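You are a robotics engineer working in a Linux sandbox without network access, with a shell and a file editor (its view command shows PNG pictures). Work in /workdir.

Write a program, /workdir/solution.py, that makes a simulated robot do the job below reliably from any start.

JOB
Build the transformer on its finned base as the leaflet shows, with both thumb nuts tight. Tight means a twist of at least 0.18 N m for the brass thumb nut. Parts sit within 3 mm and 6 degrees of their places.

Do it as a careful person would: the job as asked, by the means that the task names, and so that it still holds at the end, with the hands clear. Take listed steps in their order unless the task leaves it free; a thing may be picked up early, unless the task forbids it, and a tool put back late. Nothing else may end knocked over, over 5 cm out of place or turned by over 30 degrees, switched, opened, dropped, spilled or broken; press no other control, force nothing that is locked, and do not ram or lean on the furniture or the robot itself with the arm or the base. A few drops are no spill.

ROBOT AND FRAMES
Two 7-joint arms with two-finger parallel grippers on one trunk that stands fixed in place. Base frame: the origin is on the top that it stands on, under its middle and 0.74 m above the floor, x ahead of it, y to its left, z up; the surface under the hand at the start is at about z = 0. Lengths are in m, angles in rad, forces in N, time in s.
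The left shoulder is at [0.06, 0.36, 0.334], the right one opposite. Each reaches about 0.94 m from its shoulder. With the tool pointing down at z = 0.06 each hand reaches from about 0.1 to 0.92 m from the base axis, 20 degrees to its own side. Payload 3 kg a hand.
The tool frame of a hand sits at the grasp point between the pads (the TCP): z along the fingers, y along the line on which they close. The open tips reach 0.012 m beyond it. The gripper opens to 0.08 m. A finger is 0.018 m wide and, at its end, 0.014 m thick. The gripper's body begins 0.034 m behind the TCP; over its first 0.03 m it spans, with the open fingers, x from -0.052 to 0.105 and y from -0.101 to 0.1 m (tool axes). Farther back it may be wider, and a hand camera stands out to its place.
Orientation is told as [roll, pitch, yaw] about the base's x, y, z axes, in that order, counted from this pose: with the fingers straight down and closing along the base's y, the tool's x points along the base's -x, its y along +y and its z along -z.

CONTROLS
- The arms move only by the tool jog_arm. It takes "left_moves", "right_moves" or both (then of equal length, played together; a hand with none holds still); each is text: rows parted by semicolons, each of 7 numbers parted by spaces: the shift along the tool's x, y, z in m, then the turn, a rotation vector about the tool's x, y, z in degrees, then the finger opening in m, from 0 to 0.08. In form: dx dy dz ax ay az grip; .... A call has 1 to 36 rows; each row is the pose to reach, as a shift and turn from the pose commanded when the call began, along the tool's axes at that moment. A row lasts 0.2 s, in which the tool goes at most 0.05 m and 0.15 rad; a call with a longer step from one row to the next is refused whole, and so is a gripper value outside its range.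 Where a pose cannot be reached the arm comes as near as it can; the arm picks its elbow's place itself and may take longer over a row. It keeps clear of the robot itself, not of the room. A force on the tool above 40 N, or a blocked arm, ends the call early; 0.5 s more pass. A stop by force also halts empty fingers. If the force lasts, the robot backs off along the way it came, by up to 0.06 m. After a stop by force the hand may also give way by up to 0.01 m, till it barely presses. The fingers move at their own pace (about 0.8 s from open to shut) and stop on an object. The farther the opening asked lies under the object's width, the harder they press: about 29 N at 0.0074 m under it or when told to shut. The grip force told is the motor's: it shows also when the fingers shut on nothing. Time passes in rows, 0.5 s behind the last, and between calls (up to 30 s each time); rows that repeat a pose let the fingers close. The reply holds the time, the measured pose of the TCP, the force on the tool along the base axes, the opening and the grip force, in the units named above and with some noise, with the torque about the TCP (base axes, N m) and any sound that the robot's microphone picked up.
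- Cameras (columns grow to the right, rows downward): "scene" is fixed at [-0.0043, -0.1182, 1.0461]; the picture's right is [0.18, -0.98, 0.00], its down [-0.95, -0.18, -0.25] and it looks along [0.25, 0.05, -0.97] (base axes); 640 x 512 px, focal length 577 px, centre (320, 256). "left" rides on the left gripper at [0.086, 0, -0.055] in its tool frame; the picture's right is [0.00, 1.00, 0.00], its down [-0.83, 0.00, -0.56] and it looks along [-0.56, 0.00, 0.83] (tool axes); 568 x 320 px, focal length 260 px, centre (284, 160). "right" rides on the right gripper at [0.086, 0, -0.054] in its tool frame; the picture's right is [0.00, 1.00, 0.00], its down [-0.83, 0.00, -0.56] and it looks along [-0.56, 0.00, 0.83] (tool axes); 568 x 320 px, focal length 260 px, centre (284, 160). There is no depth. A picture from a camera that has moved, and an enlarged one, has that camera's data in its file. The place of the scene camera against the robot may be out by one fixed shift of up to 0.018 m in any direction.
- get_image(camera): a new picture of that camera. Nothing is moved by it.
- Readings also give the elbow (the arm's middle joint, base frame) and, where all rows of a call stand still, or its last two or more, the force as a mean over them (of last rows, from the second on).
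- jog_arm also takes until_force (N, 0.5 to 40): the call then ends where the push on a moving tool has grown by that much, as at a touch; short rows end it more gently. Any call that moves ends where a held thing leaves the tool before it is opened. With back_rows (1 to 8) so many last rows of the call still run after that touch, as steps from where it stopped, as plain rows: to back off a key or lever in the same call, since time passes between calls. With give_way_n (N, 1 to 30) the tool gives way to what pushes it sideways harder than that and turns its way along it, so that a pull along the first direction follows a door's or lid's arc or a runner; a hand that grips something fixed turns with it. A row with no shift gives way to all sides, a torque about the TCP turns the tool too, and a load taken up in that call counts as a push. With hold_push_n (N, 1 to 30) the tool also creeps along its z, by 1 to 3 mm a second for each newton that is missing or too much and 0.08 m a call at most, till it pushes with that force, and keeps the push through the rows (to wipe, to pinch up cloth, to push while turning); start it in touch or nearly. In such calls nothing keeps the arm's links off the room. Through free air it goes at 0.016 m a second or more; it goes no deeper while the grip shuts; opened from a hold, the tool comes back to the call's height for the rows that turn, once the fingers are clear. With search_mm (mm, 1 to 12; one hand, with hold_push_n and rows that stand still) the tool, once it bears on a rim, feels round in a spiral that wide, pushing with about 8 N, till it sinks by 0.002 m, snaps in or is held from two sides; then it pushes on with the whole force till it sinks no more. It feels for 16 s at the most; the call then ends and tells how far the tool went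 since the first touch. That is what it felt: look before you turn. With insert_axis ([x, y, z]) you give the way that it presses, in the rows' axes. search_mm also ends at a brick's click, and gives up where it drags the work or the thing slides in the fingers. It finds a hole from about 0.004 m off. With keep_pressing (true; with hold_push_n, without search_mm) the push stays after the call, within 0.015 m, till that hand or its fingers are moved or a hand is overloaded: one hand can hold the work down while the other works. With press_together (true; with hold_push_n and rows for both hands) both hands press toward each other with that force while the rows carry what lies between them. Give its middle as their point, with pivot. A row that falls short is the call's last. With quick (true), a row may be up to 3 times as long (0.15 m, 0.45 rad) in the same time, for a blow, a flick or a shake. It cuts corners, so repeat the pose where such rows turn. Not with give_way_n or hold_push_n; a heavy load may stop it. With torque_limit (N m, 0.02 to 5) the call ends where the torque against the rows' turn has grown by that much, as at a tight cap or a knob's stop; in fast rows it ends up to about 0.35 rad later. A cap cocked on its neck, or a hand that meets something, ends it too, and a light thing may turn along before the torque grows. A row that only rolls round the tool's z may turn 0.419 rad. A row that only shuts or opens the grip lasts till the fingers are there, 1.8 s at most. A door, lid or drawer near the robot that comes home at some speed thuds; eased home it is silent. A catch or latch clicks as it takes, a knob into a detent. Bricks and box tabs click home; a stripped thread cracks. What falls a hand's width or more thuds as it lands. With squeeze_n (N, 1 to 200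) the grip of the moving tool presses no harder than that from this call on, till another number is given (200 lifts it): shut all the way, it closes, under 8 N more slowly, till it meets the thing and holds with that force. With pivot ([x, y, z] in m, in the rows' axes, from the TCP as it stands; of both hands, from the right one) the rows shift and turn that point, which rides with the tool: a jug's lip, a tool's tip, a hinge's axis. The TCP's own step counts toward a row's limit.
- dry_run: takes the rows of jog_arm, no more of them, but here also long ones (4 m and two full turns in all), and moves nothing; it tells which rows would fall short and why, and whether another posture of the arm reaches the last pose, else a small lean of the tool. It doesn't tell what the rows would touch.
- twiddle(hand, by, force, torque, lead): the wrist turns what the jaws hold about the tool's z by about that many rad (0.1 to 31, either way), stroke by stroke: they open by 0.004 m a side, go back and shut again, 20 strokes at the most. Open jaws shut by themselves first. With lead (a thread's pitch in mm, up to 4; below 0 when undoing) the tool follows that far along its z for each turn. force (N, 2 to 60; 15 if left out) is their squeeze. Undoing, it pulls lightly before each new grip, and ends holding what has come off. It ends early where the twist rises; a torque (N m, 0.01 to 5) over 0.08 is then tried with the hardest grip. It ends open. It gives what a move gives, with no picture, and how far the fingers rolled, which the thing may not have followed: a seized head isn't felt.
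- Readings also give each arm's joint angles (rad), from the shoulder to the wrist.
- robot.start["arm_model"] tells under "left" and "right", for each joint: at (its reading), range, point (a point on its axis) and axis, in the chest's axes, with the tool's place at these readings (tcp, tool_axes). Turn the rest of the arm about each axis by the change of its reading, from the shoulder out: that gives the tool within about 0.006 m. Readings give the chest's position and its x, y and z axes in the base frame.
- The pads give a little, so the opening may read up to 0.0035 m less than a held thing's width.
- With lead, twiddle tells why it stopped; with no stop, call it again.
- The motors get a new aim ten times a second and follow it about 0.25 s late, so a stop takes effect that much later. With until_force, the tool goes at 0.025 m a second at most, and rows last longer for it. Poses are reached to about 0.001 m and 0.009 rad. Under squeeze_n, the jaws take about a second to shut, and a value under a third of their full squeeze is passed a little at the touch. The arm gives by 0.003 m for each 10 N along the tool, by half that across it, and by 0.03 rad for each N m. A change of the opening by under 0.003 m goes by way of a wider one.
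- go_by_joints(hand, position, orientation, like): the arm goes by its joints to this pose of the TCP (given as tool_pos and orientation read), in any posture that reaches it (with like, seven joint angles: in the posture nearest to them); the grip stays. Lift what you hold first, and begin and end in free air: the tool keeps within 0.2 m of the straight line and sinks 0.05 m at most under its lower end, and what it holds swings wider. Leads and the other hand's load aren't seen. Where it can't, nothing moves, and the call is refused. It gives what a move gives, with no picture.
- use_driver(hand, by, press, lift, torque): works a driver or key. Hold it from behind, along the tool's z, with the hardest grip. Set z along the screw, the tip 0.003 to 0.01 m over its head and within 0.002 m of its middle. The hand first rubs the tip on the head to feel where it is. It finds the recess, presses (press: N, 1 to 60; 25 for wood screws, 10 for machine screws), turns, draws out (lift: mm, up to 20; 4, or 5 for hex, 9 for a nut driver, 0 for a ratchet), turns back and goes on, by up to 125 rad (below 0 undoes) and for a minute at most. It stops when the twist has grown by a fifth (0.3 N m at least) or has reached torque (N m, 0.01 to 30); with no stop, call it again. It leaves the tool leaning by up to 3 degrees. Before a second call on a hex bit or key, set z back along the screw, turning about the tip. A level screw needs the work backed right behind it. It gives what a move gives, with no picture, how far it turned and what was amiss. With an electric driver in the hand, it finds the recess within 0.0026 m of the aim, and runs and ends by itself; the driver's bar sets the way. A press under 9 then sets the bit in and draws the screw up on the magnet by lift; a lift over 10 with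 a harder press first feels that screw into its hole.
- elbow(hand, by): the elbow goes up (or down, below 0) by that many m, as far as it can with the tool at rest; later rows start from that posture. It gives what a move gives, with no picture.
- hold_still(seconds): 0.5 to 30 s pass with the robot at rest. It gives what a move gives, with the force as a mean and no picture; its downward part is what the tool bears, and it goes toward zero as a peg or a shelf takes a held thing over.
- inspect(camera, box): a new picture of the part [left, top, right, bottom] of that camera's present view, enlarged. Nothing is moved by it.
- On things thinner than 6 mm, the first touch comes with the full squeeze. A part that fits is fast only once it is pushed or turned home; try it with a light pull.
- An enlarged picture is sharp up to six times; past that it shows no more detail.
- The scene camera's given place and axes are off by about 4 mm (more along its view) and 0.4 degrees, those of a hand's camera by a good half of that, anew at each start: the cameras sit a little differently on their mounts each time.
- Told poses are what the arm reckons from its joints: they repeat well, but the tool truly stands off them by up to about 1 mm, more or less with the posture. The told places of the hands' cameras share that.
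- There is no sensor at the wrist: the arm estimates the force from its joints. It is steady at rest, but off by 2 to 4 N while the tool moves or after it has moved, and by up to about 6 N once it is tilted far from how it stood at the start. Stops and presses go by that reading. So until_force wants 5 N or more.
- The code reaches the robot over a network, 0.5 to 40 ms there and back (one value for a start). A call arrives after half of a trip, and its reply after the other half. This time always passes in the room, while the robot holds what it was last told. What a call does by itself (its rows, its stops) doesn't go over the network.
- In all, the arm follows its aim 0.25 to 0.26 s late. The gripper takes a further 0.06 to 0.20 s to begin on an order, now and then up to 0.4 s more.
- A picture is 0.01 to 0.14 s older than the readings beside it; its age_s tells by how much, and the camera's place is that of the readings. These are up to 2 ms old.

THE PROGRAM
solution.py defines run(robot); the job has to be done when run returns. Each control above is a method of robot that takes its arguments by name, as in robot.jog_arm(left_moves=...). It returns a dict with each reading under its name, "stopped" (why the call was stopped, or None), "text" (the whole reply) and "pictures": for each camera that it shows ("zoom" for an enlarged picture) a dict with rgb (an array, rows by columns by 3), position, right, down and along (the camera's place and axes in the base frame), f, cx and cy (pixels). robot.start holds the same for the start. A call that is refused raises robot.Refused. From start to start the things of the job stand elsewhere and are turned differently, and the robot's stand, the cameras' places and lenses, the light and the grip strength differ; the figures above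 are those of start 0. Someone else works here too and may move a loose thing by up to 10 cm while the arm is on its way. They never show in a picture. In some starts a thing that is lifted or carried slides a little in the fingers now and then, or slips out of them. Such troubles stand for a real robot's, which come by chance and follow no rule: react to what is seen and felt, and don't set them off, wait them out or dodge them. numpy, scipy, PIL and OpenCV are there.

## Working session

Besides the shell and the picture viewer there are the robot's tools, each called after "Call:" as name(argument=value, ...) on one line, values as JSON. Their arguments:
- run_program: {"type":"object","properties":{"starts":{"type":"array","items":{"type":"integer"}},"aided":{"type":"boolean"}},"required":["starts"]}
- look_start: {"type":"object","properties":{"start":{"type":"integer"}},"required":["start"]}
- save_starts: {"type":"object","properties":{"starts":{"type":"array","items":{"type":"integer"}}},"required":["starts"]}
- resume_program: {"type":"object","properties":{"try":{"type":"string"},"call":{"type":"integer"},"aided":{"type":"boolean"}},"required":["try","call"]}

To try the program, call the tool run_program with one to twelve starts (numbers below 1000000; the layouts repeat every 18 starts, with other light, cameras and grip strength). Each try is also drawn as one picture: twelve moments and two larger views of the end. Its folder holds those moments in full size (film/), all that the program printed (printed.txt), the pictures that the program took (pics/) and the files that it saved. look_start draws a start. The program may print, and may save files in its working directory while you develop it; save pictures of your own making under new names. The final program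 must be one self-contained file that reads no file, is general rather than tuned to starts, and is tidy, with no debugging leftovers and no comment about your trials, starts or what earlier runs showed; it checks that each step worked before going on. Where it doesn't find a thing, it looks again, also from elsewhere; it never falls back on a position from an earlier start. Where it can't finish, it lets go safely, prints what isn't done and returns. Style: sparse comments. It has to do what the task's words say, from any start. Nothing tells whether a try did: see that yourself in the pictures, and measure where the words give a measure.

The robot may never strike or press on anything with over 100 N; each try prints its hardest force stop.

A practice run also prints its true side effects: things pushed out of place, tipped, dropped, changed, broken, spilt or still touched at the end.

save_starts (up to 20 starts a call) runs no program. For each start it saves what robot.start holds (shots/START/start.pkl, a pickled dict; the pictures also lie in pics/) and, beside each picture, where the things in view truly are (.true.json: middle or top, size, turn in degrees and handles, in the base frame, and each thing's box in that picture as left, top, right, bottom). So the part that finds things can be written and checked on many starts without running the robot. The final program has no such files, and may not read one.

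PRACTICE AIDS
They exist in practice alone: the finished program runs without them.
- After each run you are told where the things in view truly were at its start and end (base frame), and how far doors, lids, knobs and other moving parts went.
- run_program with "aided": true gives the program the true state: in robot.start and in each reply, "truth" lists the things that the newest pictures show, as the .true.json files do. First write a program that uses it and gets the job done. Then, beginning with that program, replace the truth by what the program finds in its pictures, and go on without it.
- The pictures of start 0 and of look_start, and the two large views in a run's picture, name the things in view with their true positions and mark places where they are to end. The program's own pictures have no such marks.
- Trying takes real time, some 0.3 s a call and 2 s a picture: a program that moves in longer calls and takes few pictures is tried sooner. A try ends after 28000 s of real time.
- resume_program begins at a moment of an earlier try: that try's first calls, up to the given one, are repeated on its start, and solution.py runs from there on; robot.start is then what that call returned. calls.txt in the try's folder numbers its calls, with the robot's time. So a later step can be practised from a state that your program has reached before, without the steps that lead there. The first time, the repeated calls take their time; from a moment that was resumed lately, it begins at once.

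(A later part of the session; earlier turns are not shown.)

```bash
cd /workdir && cat src/c_mot.py && cat my/dev.py my/p1.py
```

```text
# ---------------------------------------------------------------- motion

OPEN = 0.08
PARK = np.array([-1.3, -0.6, 0.0, 2.4, 0.0, 1.2, 0.0])
EASY = np.array([0.0, 0.0, 0.0, 2.1, 0.0, 1.0, -0.8])
TRAVEL_GAP, TRAVEL_HEIGHT, TRAVEL_FOLD = 0.025, 0.125, 2.84
NOTHING = np.zeros((0, 4))


class Arm:
    """One arm with its gripper and camera. The cell tells it what stands in the room."""

    def __init__(self, cell, side):
        self.cell, self.side = cell, side
        self.kin = Kinematics(cell.robot.start, side)
        self.nominal_mount = pose(Rotation.from_matrix(CAMERA_AXES).as_matrix(), CAMERA_AT)
        self.mount, self.calibrated = self.nominal_mount, False
        self.grip, self.load, self.in_hand = OPEN, None, None
        self.random = np.random.default_rng(1)
        self.read(cell.robot.start)

    @property
    def other(self):
        return next(arm for arm in self.cell.arms if arm is not self)

    @property
    def busy(self):
        return np.abs(self.q - PARK).max() > .3

    def read(self, reply):
        side = self.side
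        self.T = pose(Rotation.from_euler('xyz', reply[side + '_orientation']).as_matrix() @ TOOL_DOWN, reply[side + '_tool_pos'])
        self.q = np.array(reply[side + '_joint angles'])
        self.width, self.force = reply[side + '_gripper_width'], np.array(reply[side + '_force'])

    def act(self, control, **arguments):
        reply = getattr(self.cell.robot, control)(**arguments)
        for arm in self.cell.arms:
            arm.read(reply)
        return reply

    # ---- clearance

    def carried(self):
        load = NOTHING if self.load is None else self.load.shape.balls(self.in_hand)
        return np.vstack([hand_balls(self.width), load])

    def bulk(self, q=None):
        centres, radii = self.kin.balls(self.q if q is None else q, self.carried())
        return centres[0], radii

    def gaps(self, q, boxes, carried, other):
        """For rows of joint angles: the distance to the things in the room, the height, and the spare distance to the robot."""
        centres, radii = self.kin.balls(q, carried)
        first = np.searchsorted(ARM_LINK, 2)
        outer, r = centres[:, first:], radii[first:]
        return np.c_[(box_distance(outer, boxes) - r).min(1), (outer[..., 2] - r).min(1), body_gap(centres, radii, other)]

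    def postures(self, poses, boxes, other=None):
        """Clear postures at the first pose from which the arm can jog through the others, with their ease."""
        other = self.other.bulk(PARK) if other is None else other
        start = q = ease = None
        for T in poses:
            found = self.kin.postures(T)
            if q is not None and len(found):
                apart = np.abs(found[None] - q[:, None]).max(2)
                step = np.linalg.norm(T[:3, 3] - last[:3, 3]) * 4 + np.linalg.norm(rotvec(inv(last) @ T)) * 1.5
                near = apart.min(1) < .15 + step
                found, start, ease = found[apart.argmin(1)[near]], start[near], ease[near]
            if not len(found):
                return np.zeros((0, 7)), np.zeros(0)
            centres, radii = self.kin.balls(found, hand_balls(.05))
            links = slice(np.searchsorted(ARM_LINK, 2), len(ARM_LINK))
            room = np.minimum(box_distance(centres[:, links], boxes), centres[:, links, 2]) - radii[links]
            spare = np.minimum(body_gap(centres, radii, other), room.min(1) - .02)
            here = np.minimum(np.minimum(spare / .025, self.kin.slack(found) / .3), 1)
            here[(found[:, 3] > (TRAVEL_FOLD if q is None else 2.92)) | (found[:, 3] < .6)] = -1
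            start, ease = (found, here) if q is None else (start, np.minimum(ease, here))
            q, start, ease, last = found[ease > 0], start[ease > 0], ease[ease > 0], T
            if not len(q):
                break
        return start, ease

    def posture(self, poses, other=None):
        q, ease = self.postures(poses, self.cell.obstacles(), other)
        if not len(q):
            return None
        return q[np.argmax(ease - .06 * np.linalg.norm(q - EASY, axis=1) - .06 * np.linalg.norm(q - self.q, axis=1))]

    def roll_room(self, q, boxes, other):
        """How far back and ahead the open hand can roll from a posture."""
        room = []
        for way in (-1, 1):
            angles = way * np.arange(.1, 5.8, .1)
            rolled = q + angles[:, None] * np.eye(7)[6] * self.kin.mirror
            gaps = self.gaps(rolled, boxes, hand_balls(.04), other)
            free = (gaps[:, 0] > .012) & (gaps[:, 2] > 0) & (rolled[:, 6] > self.kin.low[6] + .2) & (rolled[:, 6] < self.kin.high[6] - .2)
            room.append(way * .1 * np.argmin(free))
        return room

    # ---- long moves, by the joints

    def route(self, goal):
        boxes, carried, other = self.cell.obstacles(), self.carried(), self.other.bulk()

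        def spare(q):
            return np.minimum(self.gaps(q, boxes, carried, other) - [TRAVEL_GAP, TRAVEL_HEIGHT, 0], 0)

        def clear(a, b):
            values = spare(np.linspace(a, b, int(np.abs(b - a).max() / .04) + 3))
            return (values >= np.minimum(values[0], values[-1]) - .002).all()

        if clear(self.q, goal):
            return [goal]
        nodes = np.array([self.q, goal])
        for scatter in (.25, .5, .9):
            share = np.clip(self.random.uniform(-.3, 1.3, (150, 1)), 0, 1)
            new = [self.q + share * (goal - self.q) + self.random.normal(0, scatter, (150, 7))]
            for x, y, z, yaw, pitch in self.random.uniform((.2, -.2, .2, -PI, -.2), (.5, .6, .45, PI, .6), (12, 5)):
                new.append(self.kin.postures(tool_pose((x, -self.kin.mirror * y, z), yaw, pitch), 8))
            new = np.vstack(new)
            new = new[(self.kin.slack(new) > .12) & (new[:, 3] > .7) & (new[:, 3] < TRAVEL_FOLD - .05)]
            nodes = np.vstack([nodes, new[(spare(new) == 0).all(1)]])
            cost = np.linalg.norm(nodes[None] - nodes[:, None], axis=2) + .4
            checked = set()
            for _ in range(250):
                length, before = dijkstra(cost, indices=1, return_predecessors=True)
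                if length[0] > 1e3:
                    break
                path = [0]
                while path[-1] != 1:
                    path.append(before[path[-1]])
                for a, b in zip(path, path[1:]):
                    if (a, b) not in checked and not clear(nodes[a], nodes[b]):
                        cost[a, b] = cost[b, a] = 1e4
                        break
                    checked.add((a, b))
                else:
                    return list(nodes[path[1:]])
        raise Trouble(f'no clear way for the {self.side} arm')

    def travel(self, goal):
        for node in self.route(goal):
            hops = int(np.ceil(np.max(np.abs(node - self.q) / [.8, .8, .8, .8, 1, 1, 2])))
            for q in np.linspace(self.q, node, hops + 1)[1:]:
                self.hop(q)

    def hop(self, q):
        T = self.kin.tool(q)
        angles = Rotation.from_matrix(T[:3, :3] @ TOOL_DOWN).as_euler('xyz')
        try:
            self.expect_free(self.act('go_by_joints', hand=self.side, position=T[:3, 3].tolist(),
                                      orientation=angles.tolist(), like=q.tolist()))
        except self.cell.robot.Refused:
            for between in np.linspace(self.q, q, 4)[1:]:
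                self.move(self.kin.tool(between), .045, .02)

    def park(self):
        if self.busy:
            self.travel(PARK)

    def go(self, poses):
        """Goes to the first pose, in a posture that suits the others too."""
        q = self.posture(poses)
        if q is None:
            raise Trouble(f'a pose is beyond the {self.side} arm')
        self.other.park()
        self.travel(q)

    # ---- short moves, in straight lines

    def rows(self, target, pace):
        change = inv(self.T) @ target
        step = np.r_[change[:3, 3], rotvec(change)]
        count = int(np.clip(np.ceil(max(np.linalg.norm(step[:3]) / pace, np.linalg.norm(step[3:]) / .13)), 1, 35))
        step[3:] = np.degrees(step[3:])
        return '; '.join(' '.join('%.5f' % v for v in (*step * min(k / count, 1), self.grip)) for k in range(1, count + 2))

    def jog(self, target, pace=.03, **options):
        return self.act('jog_arm', **{self.side + '_moves': self.rows(target, pace)}, **options)

    def move(self, target, pace=.03, tolerance=.003):
        for _ in range(2):
            self.expect_free(self.jog(target, pace))
            if np.linalg.norm(self.T[:3, 3] - target[:3, 3]) < tolerance:
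                return
        raise Trouble(f'the {self.side} arm fell short')

    def roll(self, angle, advance=0.0):
        """Turns the hand about its own axis and advances it along that; tells the twist against the turn."""
        shares = np.linspace(0, 1, int(abs(angle) / .4) + 2)[1:]
        rows = ['0 0 %.5f 0 0 %.3f %.5f' % (advance * s, np.degrees(angle) * s, self.grip) for s in shares]
        reply = self.act('jog_arm', **{self.side + '_moves': '; '.join(rows)})
        self.expect_free(reply)
        return -self.T[:3, 2] @ reply[self.side + '_wrist_torque']

    def press(self, force, rows, **options):
        still = '; '.join(['0 0 0 0 0 0 %.5f' % self.grip] * rows)
        return self.act('jog_arm', **{self.side + '_moves': still}, hold_push_n=force, **options)

    def expect_free(self, reply):
        if reply['stopped']:
            raise Trouble(f'the {self.side} arm was stopped: {reply["stopped"]}')

    def set_grip(self, opening, **options):
        self.grip = float(np.clip(opening, 0, OPEN))
        return self.jog(self.T, **options)

    # ---- the camera

    def view(self, points=None):
        """A picture from this hand, enlarged round some points if any are given."""
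        width, height, f = self.cell.lens[self.side]
        zoom = 1
        if points is not None:
            q = apply(inv(self.T @ self.mount), points)
            uv = np.clip(f * q[:, :2] / np.maximum(q[:, 2:], .01) + [width / 2, height / 2], 0, [width, height])
            zoom = np.clip(np.min([width, height] / (np.ptp(uv, axis=0) + 4)), 1, 6)
        if zoom < 1.15:
            picture = self.cell.robot.get_image(camera=self.side)['pictures'][self.side]
        else:
            half = np.array([width, height]) / zoom / 2
            middle = np.clip((uv.min(0) + uv.max(0)) / 2, half, [width, height] - half)
            corners = [int(round(v)) for v in (*(middle - half), *(middle + half))]
            picture = self.cell.robot.inspect(camera=self.side, box=corners)['pictures']['zoom']
        axes = np.c_[picture['right'], picture['down'], picture['along']] @ self.nominal_mount[:3, :3].T
        holder = pose(Rotation.from_matrix(axes).as_matrix(), self.T[:3, 3])
        return View(picture, holder, self.mount, finger_boxes(holder, self.width))


# ======== development harness
import pickle as _pk, os as _os, time as _time, sys as _sys
np.set_printoptions(precision=2, suppress=True, linewidth=200)
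_LOG = open('dev.txt', 'w'); _N = [0]; _CALLS = [0]; _NOW = [0]; _CELL = [None]
def _p(*a):
    print('[%d %.0fs]' % (_CALLS[0], _NOW[0]), *a, file=_LOG); _LOG.flush()
def _show(T): return '[%.1f %.1f %.1f|%.1f %.1f %.1f]' % (*T[:3, 3] * 1e3, *np.degrees(Rotation.from_matrix(T[:3, :3]).as_euler('xyz')))
def _overlay(v, shape, T, screens, tag):
    im = v.rgb[:, :, ::-1].copy()
    p, uv, n, vg = v.edges(shape, T, screens)
    if len(p):
        vg = vg * v.pixels_per_m(T[:3, 3]); off, st = v.find_edges(uv, n, 3 + vg); off = np.maximum(abs(off) - vg, 0)
        for (a, b), o, s in zip(uv, off, st): cv2.circle(im, (int(a * 16), int(b * 16)), 12, (255, 0, 255) if abs(o) < 1 and s > 4.5 else (0, 0, 255), -1, cv2.LINE_AA, 4)
    cv2.putText(im, '%d %s' % (_N[0], tag), (4, 14), 0, .45, (0, 255, 255), 1)
    cv2.imwrite('ov_%03d.jpg' % _N[0], im, [1, 88])
_fit = fit; _FITS = open('fits.pkl', 'wb')
_view = Arm.view
def _view2(self, *a):
    v = _view(self, *a); v.call = _CALLS[0]; return v
Arm.view = _view2
_jog = Arm.jog
def _jog2(self, target, *a, **k):
    self._target = target
    return _jog(self, target, *a, **k)
Arm.jog = _jog2
def fit(views, shape, T, spread, screens=(), *a, **k):
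    r = _fit(views, shape, T, spread, screens, *a, **k)
    who = _sys._getframe(1).f_code.co_name
    if who != 'recognise':
        _N[0] += 1
        _p('  fit#%d' % _N[0], who, shape.name, 'share %.2f' % r[1], 'n', len(views[-1].edges(shape, r[0], screens)[0]), 'd', _show(inv(T) @ r[0]), ('mount ' + _show(r[2])) if len(views) > 1 else '')
        _overlay(views[-1], shape, r[0], screens, who + ' ' + shape.name)
        _pk.dump(dict(n=_N[0], who=who, shape=shape.name, T=T, spread=spread, screens=screens, a=a, k=k, r=r, views=[(cv2.imencode('.png', v.rgb)[1], v.f, v.centre, v.holder, v.camera, v.screens) for v in views]), _FITS); _FITS.flush()
    return r
_rec = recognise
def recognise(view, shape, spot, *a, **k):
    T = _rec(view, shape, spot, *a, **k); _N[0] += 1
    _p('  recognise#%d' % _N[0], shape.name, spot.round(3) * 1e3, None if T is None else _show(T))
    _overlay(view, shape, shift(z=9) if T is None else T, (), 'rec ' + shape.name)
    v = view
    _pk.dump(dict(n=_N[0], who='recognise', shape=shape.name, spot=spot, a=a, k=k, r=T, hidden=cv2.imencode('.png', v.hidden.astype(np.uint8))[1], views=[(cv2.imencode('.png', v.rgb)[1], v.f, v.centre, v.holder, v.camera, v.screens)]), _FITS); _FITS.flush()
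    return T
_act = Arm.act
def _act2(self, control, **k):
    try: r = _act(self, control, **k)
    except Exception as e:
        _p(self.side, control, 'REFUSED', e, 'q', self.q, 'like', np.array(k.get('like', 0)), 'from', _show(self.T), 'to', np.array(k.get('position', 0)) * 1e3, np.degrees(k.get('orientation', 0))); raise
    _NOW[0] = r['time']
    extra = {a: b for a, b in k.items() if not a.endswith('_moves') and a not in ('hand', 'position', 'orientation', 'like')}
    if 'roll' == _sys._getframe(1).f_code.co_name and ';' not in k[self.side + '_moves'] and not r['stopped'] and 'crack' not in r['text']: return r
    if control != 'go_by_joints' or r['stopped'] or np.abs(self.q - k['like']).max() > .2:
        _p(self.side, control, _sys._getframe(3).f_code.co_name + '<' + _sys._getframe(4).f_code.co_name, extra or '', 'p', (self.T[:3, 3] * 1e3).round(1), ('err ' + _show(shift(*-self._target[:3, 3]) @ self.T @ inv(pose(self._target[:3, :3])))) if control == 'jog_arm' and hasattr(self, '_target') else '', 'w %.1f' % (self.width * 1e3), 'ff', r[self.side + '_finger_force'], 'F', self.force, (r['stopped'] or '')[:110], 'SHORT' if 'out of reach' in r['text'] else '')
    if control not in ('jog_arm', 'go_by_joints', 'twiddle') or (r['stopped'] and 'until_force' not in k) or 'ound' in r['text'].replace('round', '') or 'crack' in r['text']: _p('TEXT', ' | '.join(l for l in r['text'].split('\n') if not l.startswith(('left_', 'right_', 'chest'))))
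    return r
Arm.act = _act2
def _trace(cls, name, after=None):
    f = getattr(cls, name)
    def g(self, *a, **k):
        t = _time.process_time()
        _p('>>', name, *[getattr(x, 'name', getattr(x, 'side', '')) for x in a])
        try: r = f(self, *a, **k)
        except Trouble as e:
            _p('!!', name, e); raise
        if after: _p('<<', name, after(self, r, *a), 'cpu %.1f' % (_time.process_time() - t))
        return r
    setattr(cls, name, g)
_trace(Planner, 'plan', lambda s, r, *a: (r[0].arm.side, _show(r[0].thing.T), 'tool', _show(r[0].thing.T @ r[0].G @ pose(TOOL_DOWN)), r[0].run_up, float(round(r[0].merit, 2)), None if r[1] is None else (_show(r[1].thing.T), 'tool', _show(r[1].thing.T @ r[1].G @ pose(TOOL_DOWN)))))
_trace(Cell, 'calibrate', lambda s, r, arm: _show(inv(arm.nominal_mount) @ arm.mount) + ' base ' + _show(s.base.T))
for _n in ('pick', 'insert', 'lay_down', 'verify', 'run_down', 'wring', 'recover', 'return_to'):
    if hasattr(Builder, _n): _trace(Builder, _n)
_press = Arm.press
def _press2(self, *a, **k):
    self._target = self.T
    return _press(self, *a, **k)
Arm.press = _press2
class _Counting:
    def __init__(self, robot): self._r = robot
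    def __getattr__(self, n):
        v = getattr(self._r, n)
        if n in ('start', 'Refused'): return v
        def f(**k):
            r = v(**k)
            _CALLS[0] += 1
            return r
        return f
def _save_state(b, name):
    c = b.cell
    ix = list(STOCK)
    _pk.dump(dict(call=_CALLS[0], leaflet=c.leaflet, heading=c.heading, things=[(ix.index(t.shape), t.T) for t in c.things], built=[(ix.index(t.shape), t.T) for t in c.built],
                  arms=[(a.mount, a.calibrated, a.grip, None if a.load is None else ix.index(a.load.shape), a.in_hand) for a in c.arms],
                  start={k: v for k, v in c.robot.start.items() if k != 'truth'}), open(name + '.pkl', 'wb'))
    _p('STATE', name, _CALLS[0])
def _load_state(robot, path):
    s = _pk.load(open(path, 'rb')); ix = list(STOCK)
    class R(_Counting):
        start = {**s['start'], **{k: v for k, v in robot.start.items() if k != 'pictures'}}
    b = Builder(R(robot)); c = b.cell; _CALLS[0] = s['call']
    c.leaflet = s['leaflet']; c.heading = s.get('heading', c.heading); c.things = [Thing(ix[i], T) for i, T in s['things']]; c.built = [Thing(ix[i], T) for i, T in s['built']]
    for a, (m, cal, g, l, ih) in zip(c.arms, s['arms']):
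        a.mount, a.calibrated, a.grip, a.load, a.in_hand = m, cal, g, None if l is None else Thing(ix[l], EYE), ih
    return b
import threading as _th
def _dog():
    t0 = _time.time()
    while True:
        _time.sleep(5)
        if _time.process_time() > 900 or _time.time() - t0 > 2400:
            print('WATCHDOG', file=_LOG); _LOG.flush(); _os._exit(3)
_th.Thread(target=_dog, daemon=True).start()

def _truth(b, side='left'):
    r = b.cell.robot.get_image(camera=side)
    return ' '.join('%s %s %.1f' % (t['name'][-4:], np.round(np.array(t['centre']) * 1e3, 1), t['yaw']) for t in r.get('truth', []) if 'nut' in t['name'] or 'base' in t['name'] or 'bar' in t['name'])
_wring = Builder.wring
def _wring2(self, arm, *a):
    _p('TRUTH before', _truth(self, arm.side)); r = _wring(self, arm, *a); _p('TRUTH after', _truth(self, arm.side)); return r
Builder.wring = _wring2
def run(robot):
    b = Builder(_Counting(robot)); b.start()
    try:
        for k, step in enumerate(STEPS):
            _save_state(b, 'state%d' % k)
            b.carry_out(step)
        _save_state(b, 'state7')
        for k in (-2, -1):
            arm = b.return_to(STEPS[k], b.cell.built[k]); b.tighten(arm, STEPS[k], b.cell.built[k]); b.withdraw(arm)
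    except Trouble as e:
        print('trouble', step.name, e); return
    for a in b.cell.arms: a.park()
```

```bash
cd /workdir && cat src/e_cell.py src/f_plan.py
```

```text
# ---------------------------------------------------------------- what is known of the work place

STOCK = {BASE: 1, YELLOW: 1, BLUE: 1, BAR: 1, CORE: 2, NUT: 2}
# side, the camera's x, y and z, the tool's yaw and pitch
STATIONS = [('left', .25, .2, .48, 0, .25), ('left', .27, .2, .48, 0, .7), ('right', .27, -.2, .48, 0, .7),
            ('right', .27, -.22, .48, 0, .25), ('right', .22, -.05, .42, .6, .9), ('right', .3, -.5, .45, -.5, .75),
            ('right', .45, -.4, .45, .4, .35), ('left', .22, .08, .42, -.6, .9), ('left', .3, .5, .45, .5, .75),
            ('left', .45, .5, .45, -.4, .35), ('left', .35, 0, .45, -1.2, .6)]


class Thing:
    def __init__(self, shape, T):
        self.shape, self.T = shape, T

    @property
    def middle(self):
        return apply(self.T, self.shape.middle)

    @property
    def corners(self):
        return apply(self.T, self.shape.corners)


def camera_pose(point, distance, yaw, pitch):
    """The tool's pose that has its camera look at a point from a distance."""
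    T = tool_pose((0, 0, 0), yaw, pitch)
    return shift(*(point - apply(T, CAMERA_AT + distance * CAMERA_AXES[:, 2]))) @ T


def hand_gap(T, opening, boxes):
    balls = hand_balls(opening)
    return (box_distance(apply(T, balls[:, :3]), boxes) - balls[:, 3]).min()


class Cell:
    def __init__(self, robot):
        self.robot = robot
        self.lens = {side: (*picture['rgb'].shape[1::-1], picture['f']) for side, picture in robot.start['pictures'].items()}
        self.arms = [Arm(self, side) for side in ('left', 'right')]
        self.leaflet, self.things, self.built = None, [], []
        self.heading = EYE[:3, 0]

    def known(self, shape):
        return [thing for thing in self.things if thing.shape is shape]

    def missing(self, shape):
        others = self.built + [arm.load for arm in self.arms if arm.load]
        return STOCK[shape] - sum(thing.shape is shape for thing in self.things + others)

    @property
    def base(self):
        return self.known(BASE)[0]

    def standing(self, without=None):
        bases = [base for base in self.known(BASE) if base is not without]
        stack = [Thing(part.shape, base.T @ part.T) for base in bases for part in self.built if part is not without]
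        return [thing for thing in self.things if thing is not without] + stack

    def riders(self, shape):
        return [b for part in self.built for b in part.shape.boxes(part.T)] if shape is BASE else []

    def furniture(self):
        if self.leaflet is None:
            return [box(EYE, (.33, -.35, 0), (1, .55, LEAFLET_HEIGHT)), box(EYE, (.68, -2, 0), (2, 2, 2))]
        rear = max(apply(self.leaflet, (LEAFLET_DEPTH, s * LEAFLET_WIDTH / 2, 0))[0] for s in (-1, 1))
        return leaflet_boxes(self.leaflet) + [box(EYE, (max(.66, rear), -2, 0), (2, 2, 2))]

    def obstacles(self, without=None):
        return self.furniture() + [b for thing in self.standing(without)
                                   for b in (BASE.boxes(thing.T) if thing.shape is BASE else [thing.shape.hull(thing.T)])]

    def screens(self, without=None):
        return POST + [b for thing in self.standing(without) for b in thing.shape.boxes(thing.T)]

    # ---- looking

    def look(self, arm, points=None):
        view = arm.view(points)
        view.load = [] if arm.load is None else arm.load.shape.boxes(view.holder @ arm.in_hand)
        boxes = POST[:2] + view.load + ([] if self.leaflet is None else leaflet_boxes(self.leaflet))
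        boxes += [box(shift(*a.kin.shoulder[:2]), (-.15, -.098, 0), (.05, .098, .02)) for a in self.arms]
        balls = [a.kin.balls(a.q, NOTHING if a is arm else a.carried()) for a in self.arms]
        view.hidden = hidden_mask(view, boxes, (np.vstack([c[0] for c, _ in balls]), np.concatenate([r for _, r in balls])))
        view.colours = colour_masks(view)
        return view

    def observe(self, arm, view=None):
        """Forgets things that are no longer where they were, and looks for those that are missing."""
        view = self.look(arm) if view is None else view
        for thing in list(self.things):
            own = thing.shape.boxes(thing.T)[:1 if thing.shape is BASE else None]
            shown = (draw(np.zeros(view.hidden.shape, np.uint8), view, own) > 0) & ~view.hidden
            area = np.prod(np.sort(thing.shape.size)[:2]) * view.pixels_per_m(thing.middle) ** 2
            if view.inside(view.project(thing.middle)) and shown.sum() > .3 * area and view.colours['any'][shown].mean() < .45:
                self.things.remove(thing)
        for shape in STOCK:
            for spot in spots(view, shape, self.explained(view))[:4] if self.missing(shape) > 0 else []:
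                if self.missing(shape) > 0:
                    close = self.look(arm, spot + SIGNS * (.015 + shape.size.max() / 2))
                    close.hidden |= self.explained(close)
                    T = recognise(close, shape, spot, self.screens() + close.load, self.riders(shape))
                    if T is not None and box_distance(apply(T, shape.middle), self.obstacles() + POST) > .003:
                        self.things.append(Thing(shape, T))
                        self.put(self.things[-1], shape.grounded(T))

    def put(self, thing, T):
        """Notes a thing's pose. The base looks the same both ways round, so it keeps the heading that it had."""
        thing.T = level(thing.shape, T)
        if thing.shape is BASE:
            thing.T = thing.T @ spin(z=PI * (T[:3, 0] @ self.heading < 0))
            self.heading = thing.T[:3, 0]

    def explained(self, view, without=None):
        boxes = [(T, half + .002) for thing in self.standing(without) for T, half in thing.shape.boxes(thing.T)]
        return draw(np.zeros(view.hidden.shape, np.uint8), view, boxes) > 0

    def survey(self, wanted=tuple(STOCK)):
        views = []
        stations = STATIONS + STATIONS[:4]
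        busy = [arm.side for arm in self.arms if arm.busy]
        if self.leaflet is not None and len(busy) == 1:
            stations = sorted(STATIONS[:4], key=lambda s: s[0] != busy[0]) + stations[4:]
        for side, x, y, z, yaw, pitch in stations:
            if self.leaflet is not None and not any(self.missing(shape) > 0 for shape in wanted):
                return
            arm = next(arm for arm in self.arms if arm.side == side)
            T = camera_pose(np.array([x, y, z]), 0, yaw, pitch)
            if arm.posture([T]) is None:
                continue
            arm.go([T])
            if self.leaflet is None:
                views.append(self.look(arm))
                self.leaflet = find_leaflet(views)
            if self.leaflet is not None:
                self.observe(arm)

    def refit(self, arm, thing, view=None, reach=.004, changes=(EYE,)):
        """Measures a known thing anew, which may have moved in one of some ways; one that has gone is looked for."""
        view = self.look(arm, thing.corners) if view is None else view
        best, most = None, .5
        for change in changes:
            guess = thing.shape.grounded(thing.T @ change)
            T, share, _ = fit([view], thing.shape, guess, lying(guess), self.screens(thing) + view.load, reach, self.riders(thing.shape))
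            if share > most:
                best, most = T, share
            if most > .75:
                break
        if best is None:
            self.things.remove(thing)
            self.observe(arm)
            raise Trouble(f'the {thing.shape.name} is not where it was')
        self.put(thing, best)

    def identify(self, arm, thing):
        """Makes sure from close by that a thing lies the way that it was thought to."""
        view = self.look(arm, thing.middle + SIGNS * (.015 + thing.shape.size.max() / 2))
        view.hidden |= self.explained(view, thing)
        T = recognise(view, thing.shape, thing.middle, self.screens(thing))
        if T is not None and not same_pose(thing.shape, T, thing.T, .01, .15):
            self.put(thing, thing.shape.grounded(T))
            return False
        self.refit(arm, thing, view, .008)
        return True

    def calibrate(self, arm):
        """Finds how the hand's camera sits on its mount, from several views of the base."""
        views, base = [], self.base
        heading = np.arctan2(*(base.middle - arm.kin.shoulder)[1::-1])
        for yaw, pitch, aside in ((-1.6, 0, .05), (-.8, .5, -.07), (0, 0, 0), (.8, .5, .07), (1.6, 0, -.05)):
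            for spare in (0, -.3, .3, -.6, .6):
                T = camera_pose(apply(base.T, (0, 0, PLATE_TOP)), .24, heading / 2 + yaw + spare, pitch) @ shift(y=aside)
                if hand_gap(T, OPEN, self.obstacles()) > .025 and arm.posture([T]) is not None:
                    arm.go([T])
                    views.append(self.look(arm, base.corners + SIGNS * .015))
                    break
        screens, riders, mount = self.screens(base), self.riders(BASE), arm.mount
        seen = (recognise(view, BASE, apply(base.T, (0, 0, PLATE_TOP)), screens, riders) for view in views[::-1])
        T = next((T for T in seen if T is not None), None) if len(views) > 2 else None
        for reach in (.01, .003, .003) if T is not None else ():
            T, share, change = fit(views, BASE, T, block_diag(lying(T), play(.003, .006)), screens, reach, riders)
            mount = mount @ change
            for view in views:
                view.camera = view.holder @ mount
        if T is None or share < .6:
            self.things.remove(base)
            raise Trouble('the base was not made out')
        arm.mount, arm.calibrated = mount, True
        self.put(base, T)


# ---------------------------------------------------------------- planning

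class Step:
    """A part, its seat on the base, the height at which it first meets its guide, and the grasp that suits the seat."""

    def __init__(self, name, shape, bottom, entry, height, offset=0.0, pitch=0.0, x=0.0, rest=0):
        self.name, self.shape, self.entry = name, shape, entry
        self.seat = shift(x, 0, bottom) @ shape.rests[rest]
        self.seats = [self.seat @ S for S in shape.symmetries if S[2, 2] > 0]
        self.grasp = inv(self.seat) @ tool_pose((x - offset, 0, bottom + height), 0, pitch)
        self.high = STUD_TOP + .03 - bottom


COIL_SEAT, BAR_SEAT = PLATE_TOP + YOKE, PLATE_TOP + 2 * CORE_HEIGHT
STEPS = [Step('lower core', CORE, PLATE_TOP, .0067, .032, .002, -.21),
         Step('yellow coil', YELLOW, COIL_SEAT, .0226, .0145, .0135),
         Step('blue coil', BLUE, COIL_SEAT + .017, .0056, .023),
         Step('upper core', CORE, PLATE_TOP + CORE_HEIGHT, .0214, .034, rest=1),
         Step('clamp bar', BAR, BAR_SEAT, .018, .0135),
         Step('first nut', NUT, BAR_SEAT + .01, .008, .015, x=STUDS[0]),
         Step('second nut', NUT, BAR_SEAT + .01, .008, .015, x=STUDS[1])]


def span(shape, G):
    return np.abs(G[:3, 1]) @ shape.size if not (shape.round and abs(G[2, 1]) < .5) else shape.size[0]


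def back(T, distance):
    return T @ shift(z=-distance)


def headroom(T, opening):
    """How far the hand is above the table; its body has to keep farther off than the fingertips."""
    balls = hand_balls(opening)
    return (apply(T, balls[:, :3])[:, 2] - balls[:, 3] - .003 * (balls[:, 2] < -.03)).min()


def side_grasps(thing, pitches):
    """Poses of the tool, in the thing's frame, that have the pads flat on two opposite faces, each with its awkwardness."""
    shape, R = thing.shape, thing.T[:3, :3]
    if not shape.round:
        lines = list(R.T)
    elif abs(R[2, 2]) > .99:
        lines = [R @ [np.cos(a), np.sin(a), 0] for a in np.arange(6) * PI / 6]
    else:
        lines = [R[:, 2], unit(np.cross(R[:, 2], UP))]
    for y in [s * line for line in lines for s in (1, -1) if abs(line[2]) < .45]:
        z = unit(y[2] * y - UP)
        centre = pose(np.c_[np.cross(y, z), y, z], thing.middle)
        width = span(shape, inv(thing.T) @ centre)
        length, _, top = np.abs(apply(inv(centre) @ thing.T, shape.points)).max(0)
        offsets = [0, -.005, .005] + ([] if length < .018 else [.011 - length, length - .011])
        for offset in offsets if width < .067 else []:
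            for pitch in pitches:
                T = centre @ shift(offset, 0, .01 - top) @ spin(y=pitch)
                rise = max(0, .0015 - headroom(T, width + .012))
                if rise < .0145:
                    yield inv(thing.T) @ shift(z=rise) @ T, abs(offset) * 12 + abs(pitch) * .3 + rise * 25


def turns(step, thing):
    """Rotations that set the thing the way up that the step needs or, from upside down, halfway there."""
    ups = np.unique(np.round([(thing.T @ S)[:3, :3] @ step.seat[2, :3] for S in step.shape.symmetries], 5), axis=0)
    highest = ups[:, 2].max()
    if highest < -.8:
        ups = [s * axis for axis in thing.T[:3, :2].T for s in (1, -1)]
    return [righting(up) for up in ups if up[2] > highest - .3]


def release_pose(thing, G, rotation):
    """How to let go of a thing so that it settles turned by a rotation: the cost, its pose then, and its pose at rest."""
    shape, angle = thing.shape, np.linalg.norm(rotation)
    leans = np.arange(0, 1.3, .05)
    poses = [shape.grounded(pose(turn(unit(rotation) * (angle - lean))) @ shift(*-thing.middle) @ thing.T) for lean in leans]
    heights = np.array([apply(T, shape.balance)[2] for T in poses])
    toppling = max(.1, leans[np.argmax(np.diff(heights, append=0) < 0)])
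    options = []
    for lean, T in zip(leans[leans < min(.82 * toppling, angle) + .01], poses):
        drop = max(0, .001 - headroom(T @ G, span(shape, G) + .014))
        options.append(((.7 * lean + 35 * drop) / toppling + 10 * heights[0], lean, shift(z=drop) @ T))
    cost, _, T = min(options)
    return cost, T, poses[0]


class Grasp:
    """An arm, the tool's pose in a thing's frame, the opening, and how far behind it the approach begins."""

    def __init__(self, arm, thing, G, opening, run_up, merit):
        self.arm, self.thing, self.G, self.opening, self.run_up, self.merit = arm, thing, G, opening, run_up, merit
        self.rest = thing.T


class Planner:
    def __init__(self, cell):
        self.cell = cell

    def try_grasp(self, arm, thing, G, boxes):
        T, shape = thing.T @ G, thing.shape
        if headroom(T, span(shape, G) + .012) < .0005:
            return None
        for spare in (.024, .012):
            opening = min(OPEN, span(shape, G) + spare)
            gap = min(hand_gap(back(T, d), opening, boxes + POST) for d in (0, .015, .03, .05))
            if gap > .003:
                break
        else:
            return None
        points = apply(thing.T, np.vstack([shape.points, shape.edges[::5, :3]]))
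        swept = points + .006 * UP - np.arange(.01, .07, .01)[:, None, None] * T[:3, 2]
        if box_distance(swept, boxes + POST).min() < min(.002, box_distance(points, boxes + POST).min() - .001):
            return None
        for run_up in (.14, .1, .06):
            if hand_gap(back(T, run_up), OPEN, boxes + POST) > .008:
                ease = arm.postures([back(T, run_up), back(T, run_up / 2), T], boxes)[1]
                if len(ease):
                    return Grasp(arm, thing, G, opening, run_up, ease.max() + min(gap, .015) * 40 + run_up * 3 + spare * 10)
        return None

    def seat_path(self, step, seat, in_hand):
        T = self.cell.base.T @ seat @ inv(in_hand)
        path = [shift(z=step.high) @ T, shift(z=step.high / 2) @ T, T]
        return path + [T @ spin(z=a) for a in np.arange(.5, 2.1, .5)] if step.shape.round else path

    def best_seat(self, arm, step, in_hand):
        """The best of the seat's equal turns for this arm, with its ease."""
        boxes = self.cell.furniture() + POST + [t.shape.hull(t.T) for t in self.cell.things if t.shape is not BASE]
        best = (None, 0)
        for seat in step.seats:
            path = self.seat_path(step, seat, in_hand)
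            gap = min(hand_gap(T, .06, boxes) for T in path)
            ease = arm.postures(path, boxes)[1] if gap > .004 else []
            if len(ease) and ease.max() * min(gap / .02, 1) > best[1]:
                best = (seat, ease.max() * min(gap / .02, 1))
        return best

    def direct_grasps(self, step, thing, boxes, seat_ease):
        for S in step.shape.symmetries:
            G = S @ step.grasp
            if (thing.T @ S)[2, :3] @ step.seat[2, :3] > .65 and abs((thing.T @ G)[2, 1]) < .25:
                for arm, ease in seat_ease.items():
                    grasp = self.try_grasp(arm, thing, G, boxes) if ease else None
                    if grasp:
                        grasp.merit += ease + .25 * arm.busy
                        yield grasp

    def free_places(self, thing):
        """Level poses on open table, the roomiest and nearest first."""
        grid = np.array([(x, y, .01) for x in np.arange(.2, .53, .04) for y in np.arange(-.45, .46, .05)])
        feet = [box(shift(*arm.kin.shoulder[:2]), (-.1, -.1, 0), (.1, .1, .3)) for arm in self.cell.arms]
        room = box_distance(grid, self.cell.obstacles(thing) + POST + feet) - np.linalg.norm(thing.shape.size) / 2
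        merit = np.minimum(room, .1) * 6 - np.linalg.norm(grid - thing.middle, axis=1) * .3 - np.linalg.norm(grid - [.34, 0, 0], axis=1) * .5
        return [flat(*grid[i, :2], yaw) for i in np.argsort(-merit)[:14] if room[i] > .015 for yaw in np.arange(8) * PI / 4]

    def transfers(self, thing, rotations, boxes, count):
        """The best grasps with which the thing can be laid down turned, each with its poses when let go and at rest."""
        options = []
        for G, awkward in side_grasps(thing, (0, -.25, -.45, -.6, .3, .55, .75, .9, 1.05)):
            cost, release, rest = min((release_pose(thing, G, r) for r in rotations), key=lambda o: o[0])
            if cost < 3.5:
                options.append((awkward + cost, G, release, rest))
        found = []
        for cost, G, release, rest in sorted(options, key=lambda o: o[0]):
            for grasp in filter(None, (self.try_grasp(arm, thing, G, boxes) for arm in self.cell.arms)):
                grasp.merit += .15 * grasp.arm.busy - 1.5 * cost
                found.append((grasp, release, rest))
            if len(found) >= count:
                break
        return sorted(found, key=lambda f: -f[0].merit)

    def best_place(self, step, grasp, release, rest, boxes, seat_ease):
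        shape, options = grasp.thing.shape, []
        for T in self.free_places(grasp.thing):
            there = self.try_grasp(grasp.arm, Thing(shape, T @ release), grasp.G, boxes)
            if there:
                settled = Thing(shape, T @ rest)
                rotations = turns(step, settled)
                if np.linalg.norm(rotations[0]) < .1:
                    onward = list(self.direct_grasps(step, settled, boxes, seat_ease))
                else:
                    onward = [g for g, _, _ in self.transfers(settled, rotations, boxes, 1)]
                if onward:
                    there.merit += max(g.merit for g in onward)
                    there.rest = settled.T
                    options.append(there)
            if len(options) > 4:
                break
        return max(options, key=lambda g: g.merit, default=None)

    def plan(self, step):
        """A grasp, and either None (the part can go straight to its seat) or the grasp as it is where the part is laid first."""
        cell = self.cell
        seat_ease = {arm: self.best_seat(arm, step, inv(step.grasp))[1] for arm in cell.arms}
        if not any(seat_ease.values()):
            raise Trouble('its seat is out of reach')
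        things = sorted(cell.known(step.shape), key=lambda thing: np.linalg.norm(turns(step, thing)[0]) + len(turns(step, thing)) // 4)
        direct = [grasp for thing in things for grasp in self.direct_grasps(step, thing, cell.obstacles(thing), seat_ease)]
        if direct:
            return max(direct, key=lambda grasp: grasp.merit), None
        for thing in things:
            boxes = cell.obstacles(thing)
            for rotations in (turns(step, thing), [np.zeros(3)]):
                for grasp, release, rest in self.transfers(thing, rotations, boxes, 12)[:6]:
                    place = self.best_place(step, grasp, release, rest, boxes, seat_ease)
                    if place:
                        return grasp, place
        raise Trouble('no way to take hold of it')
```

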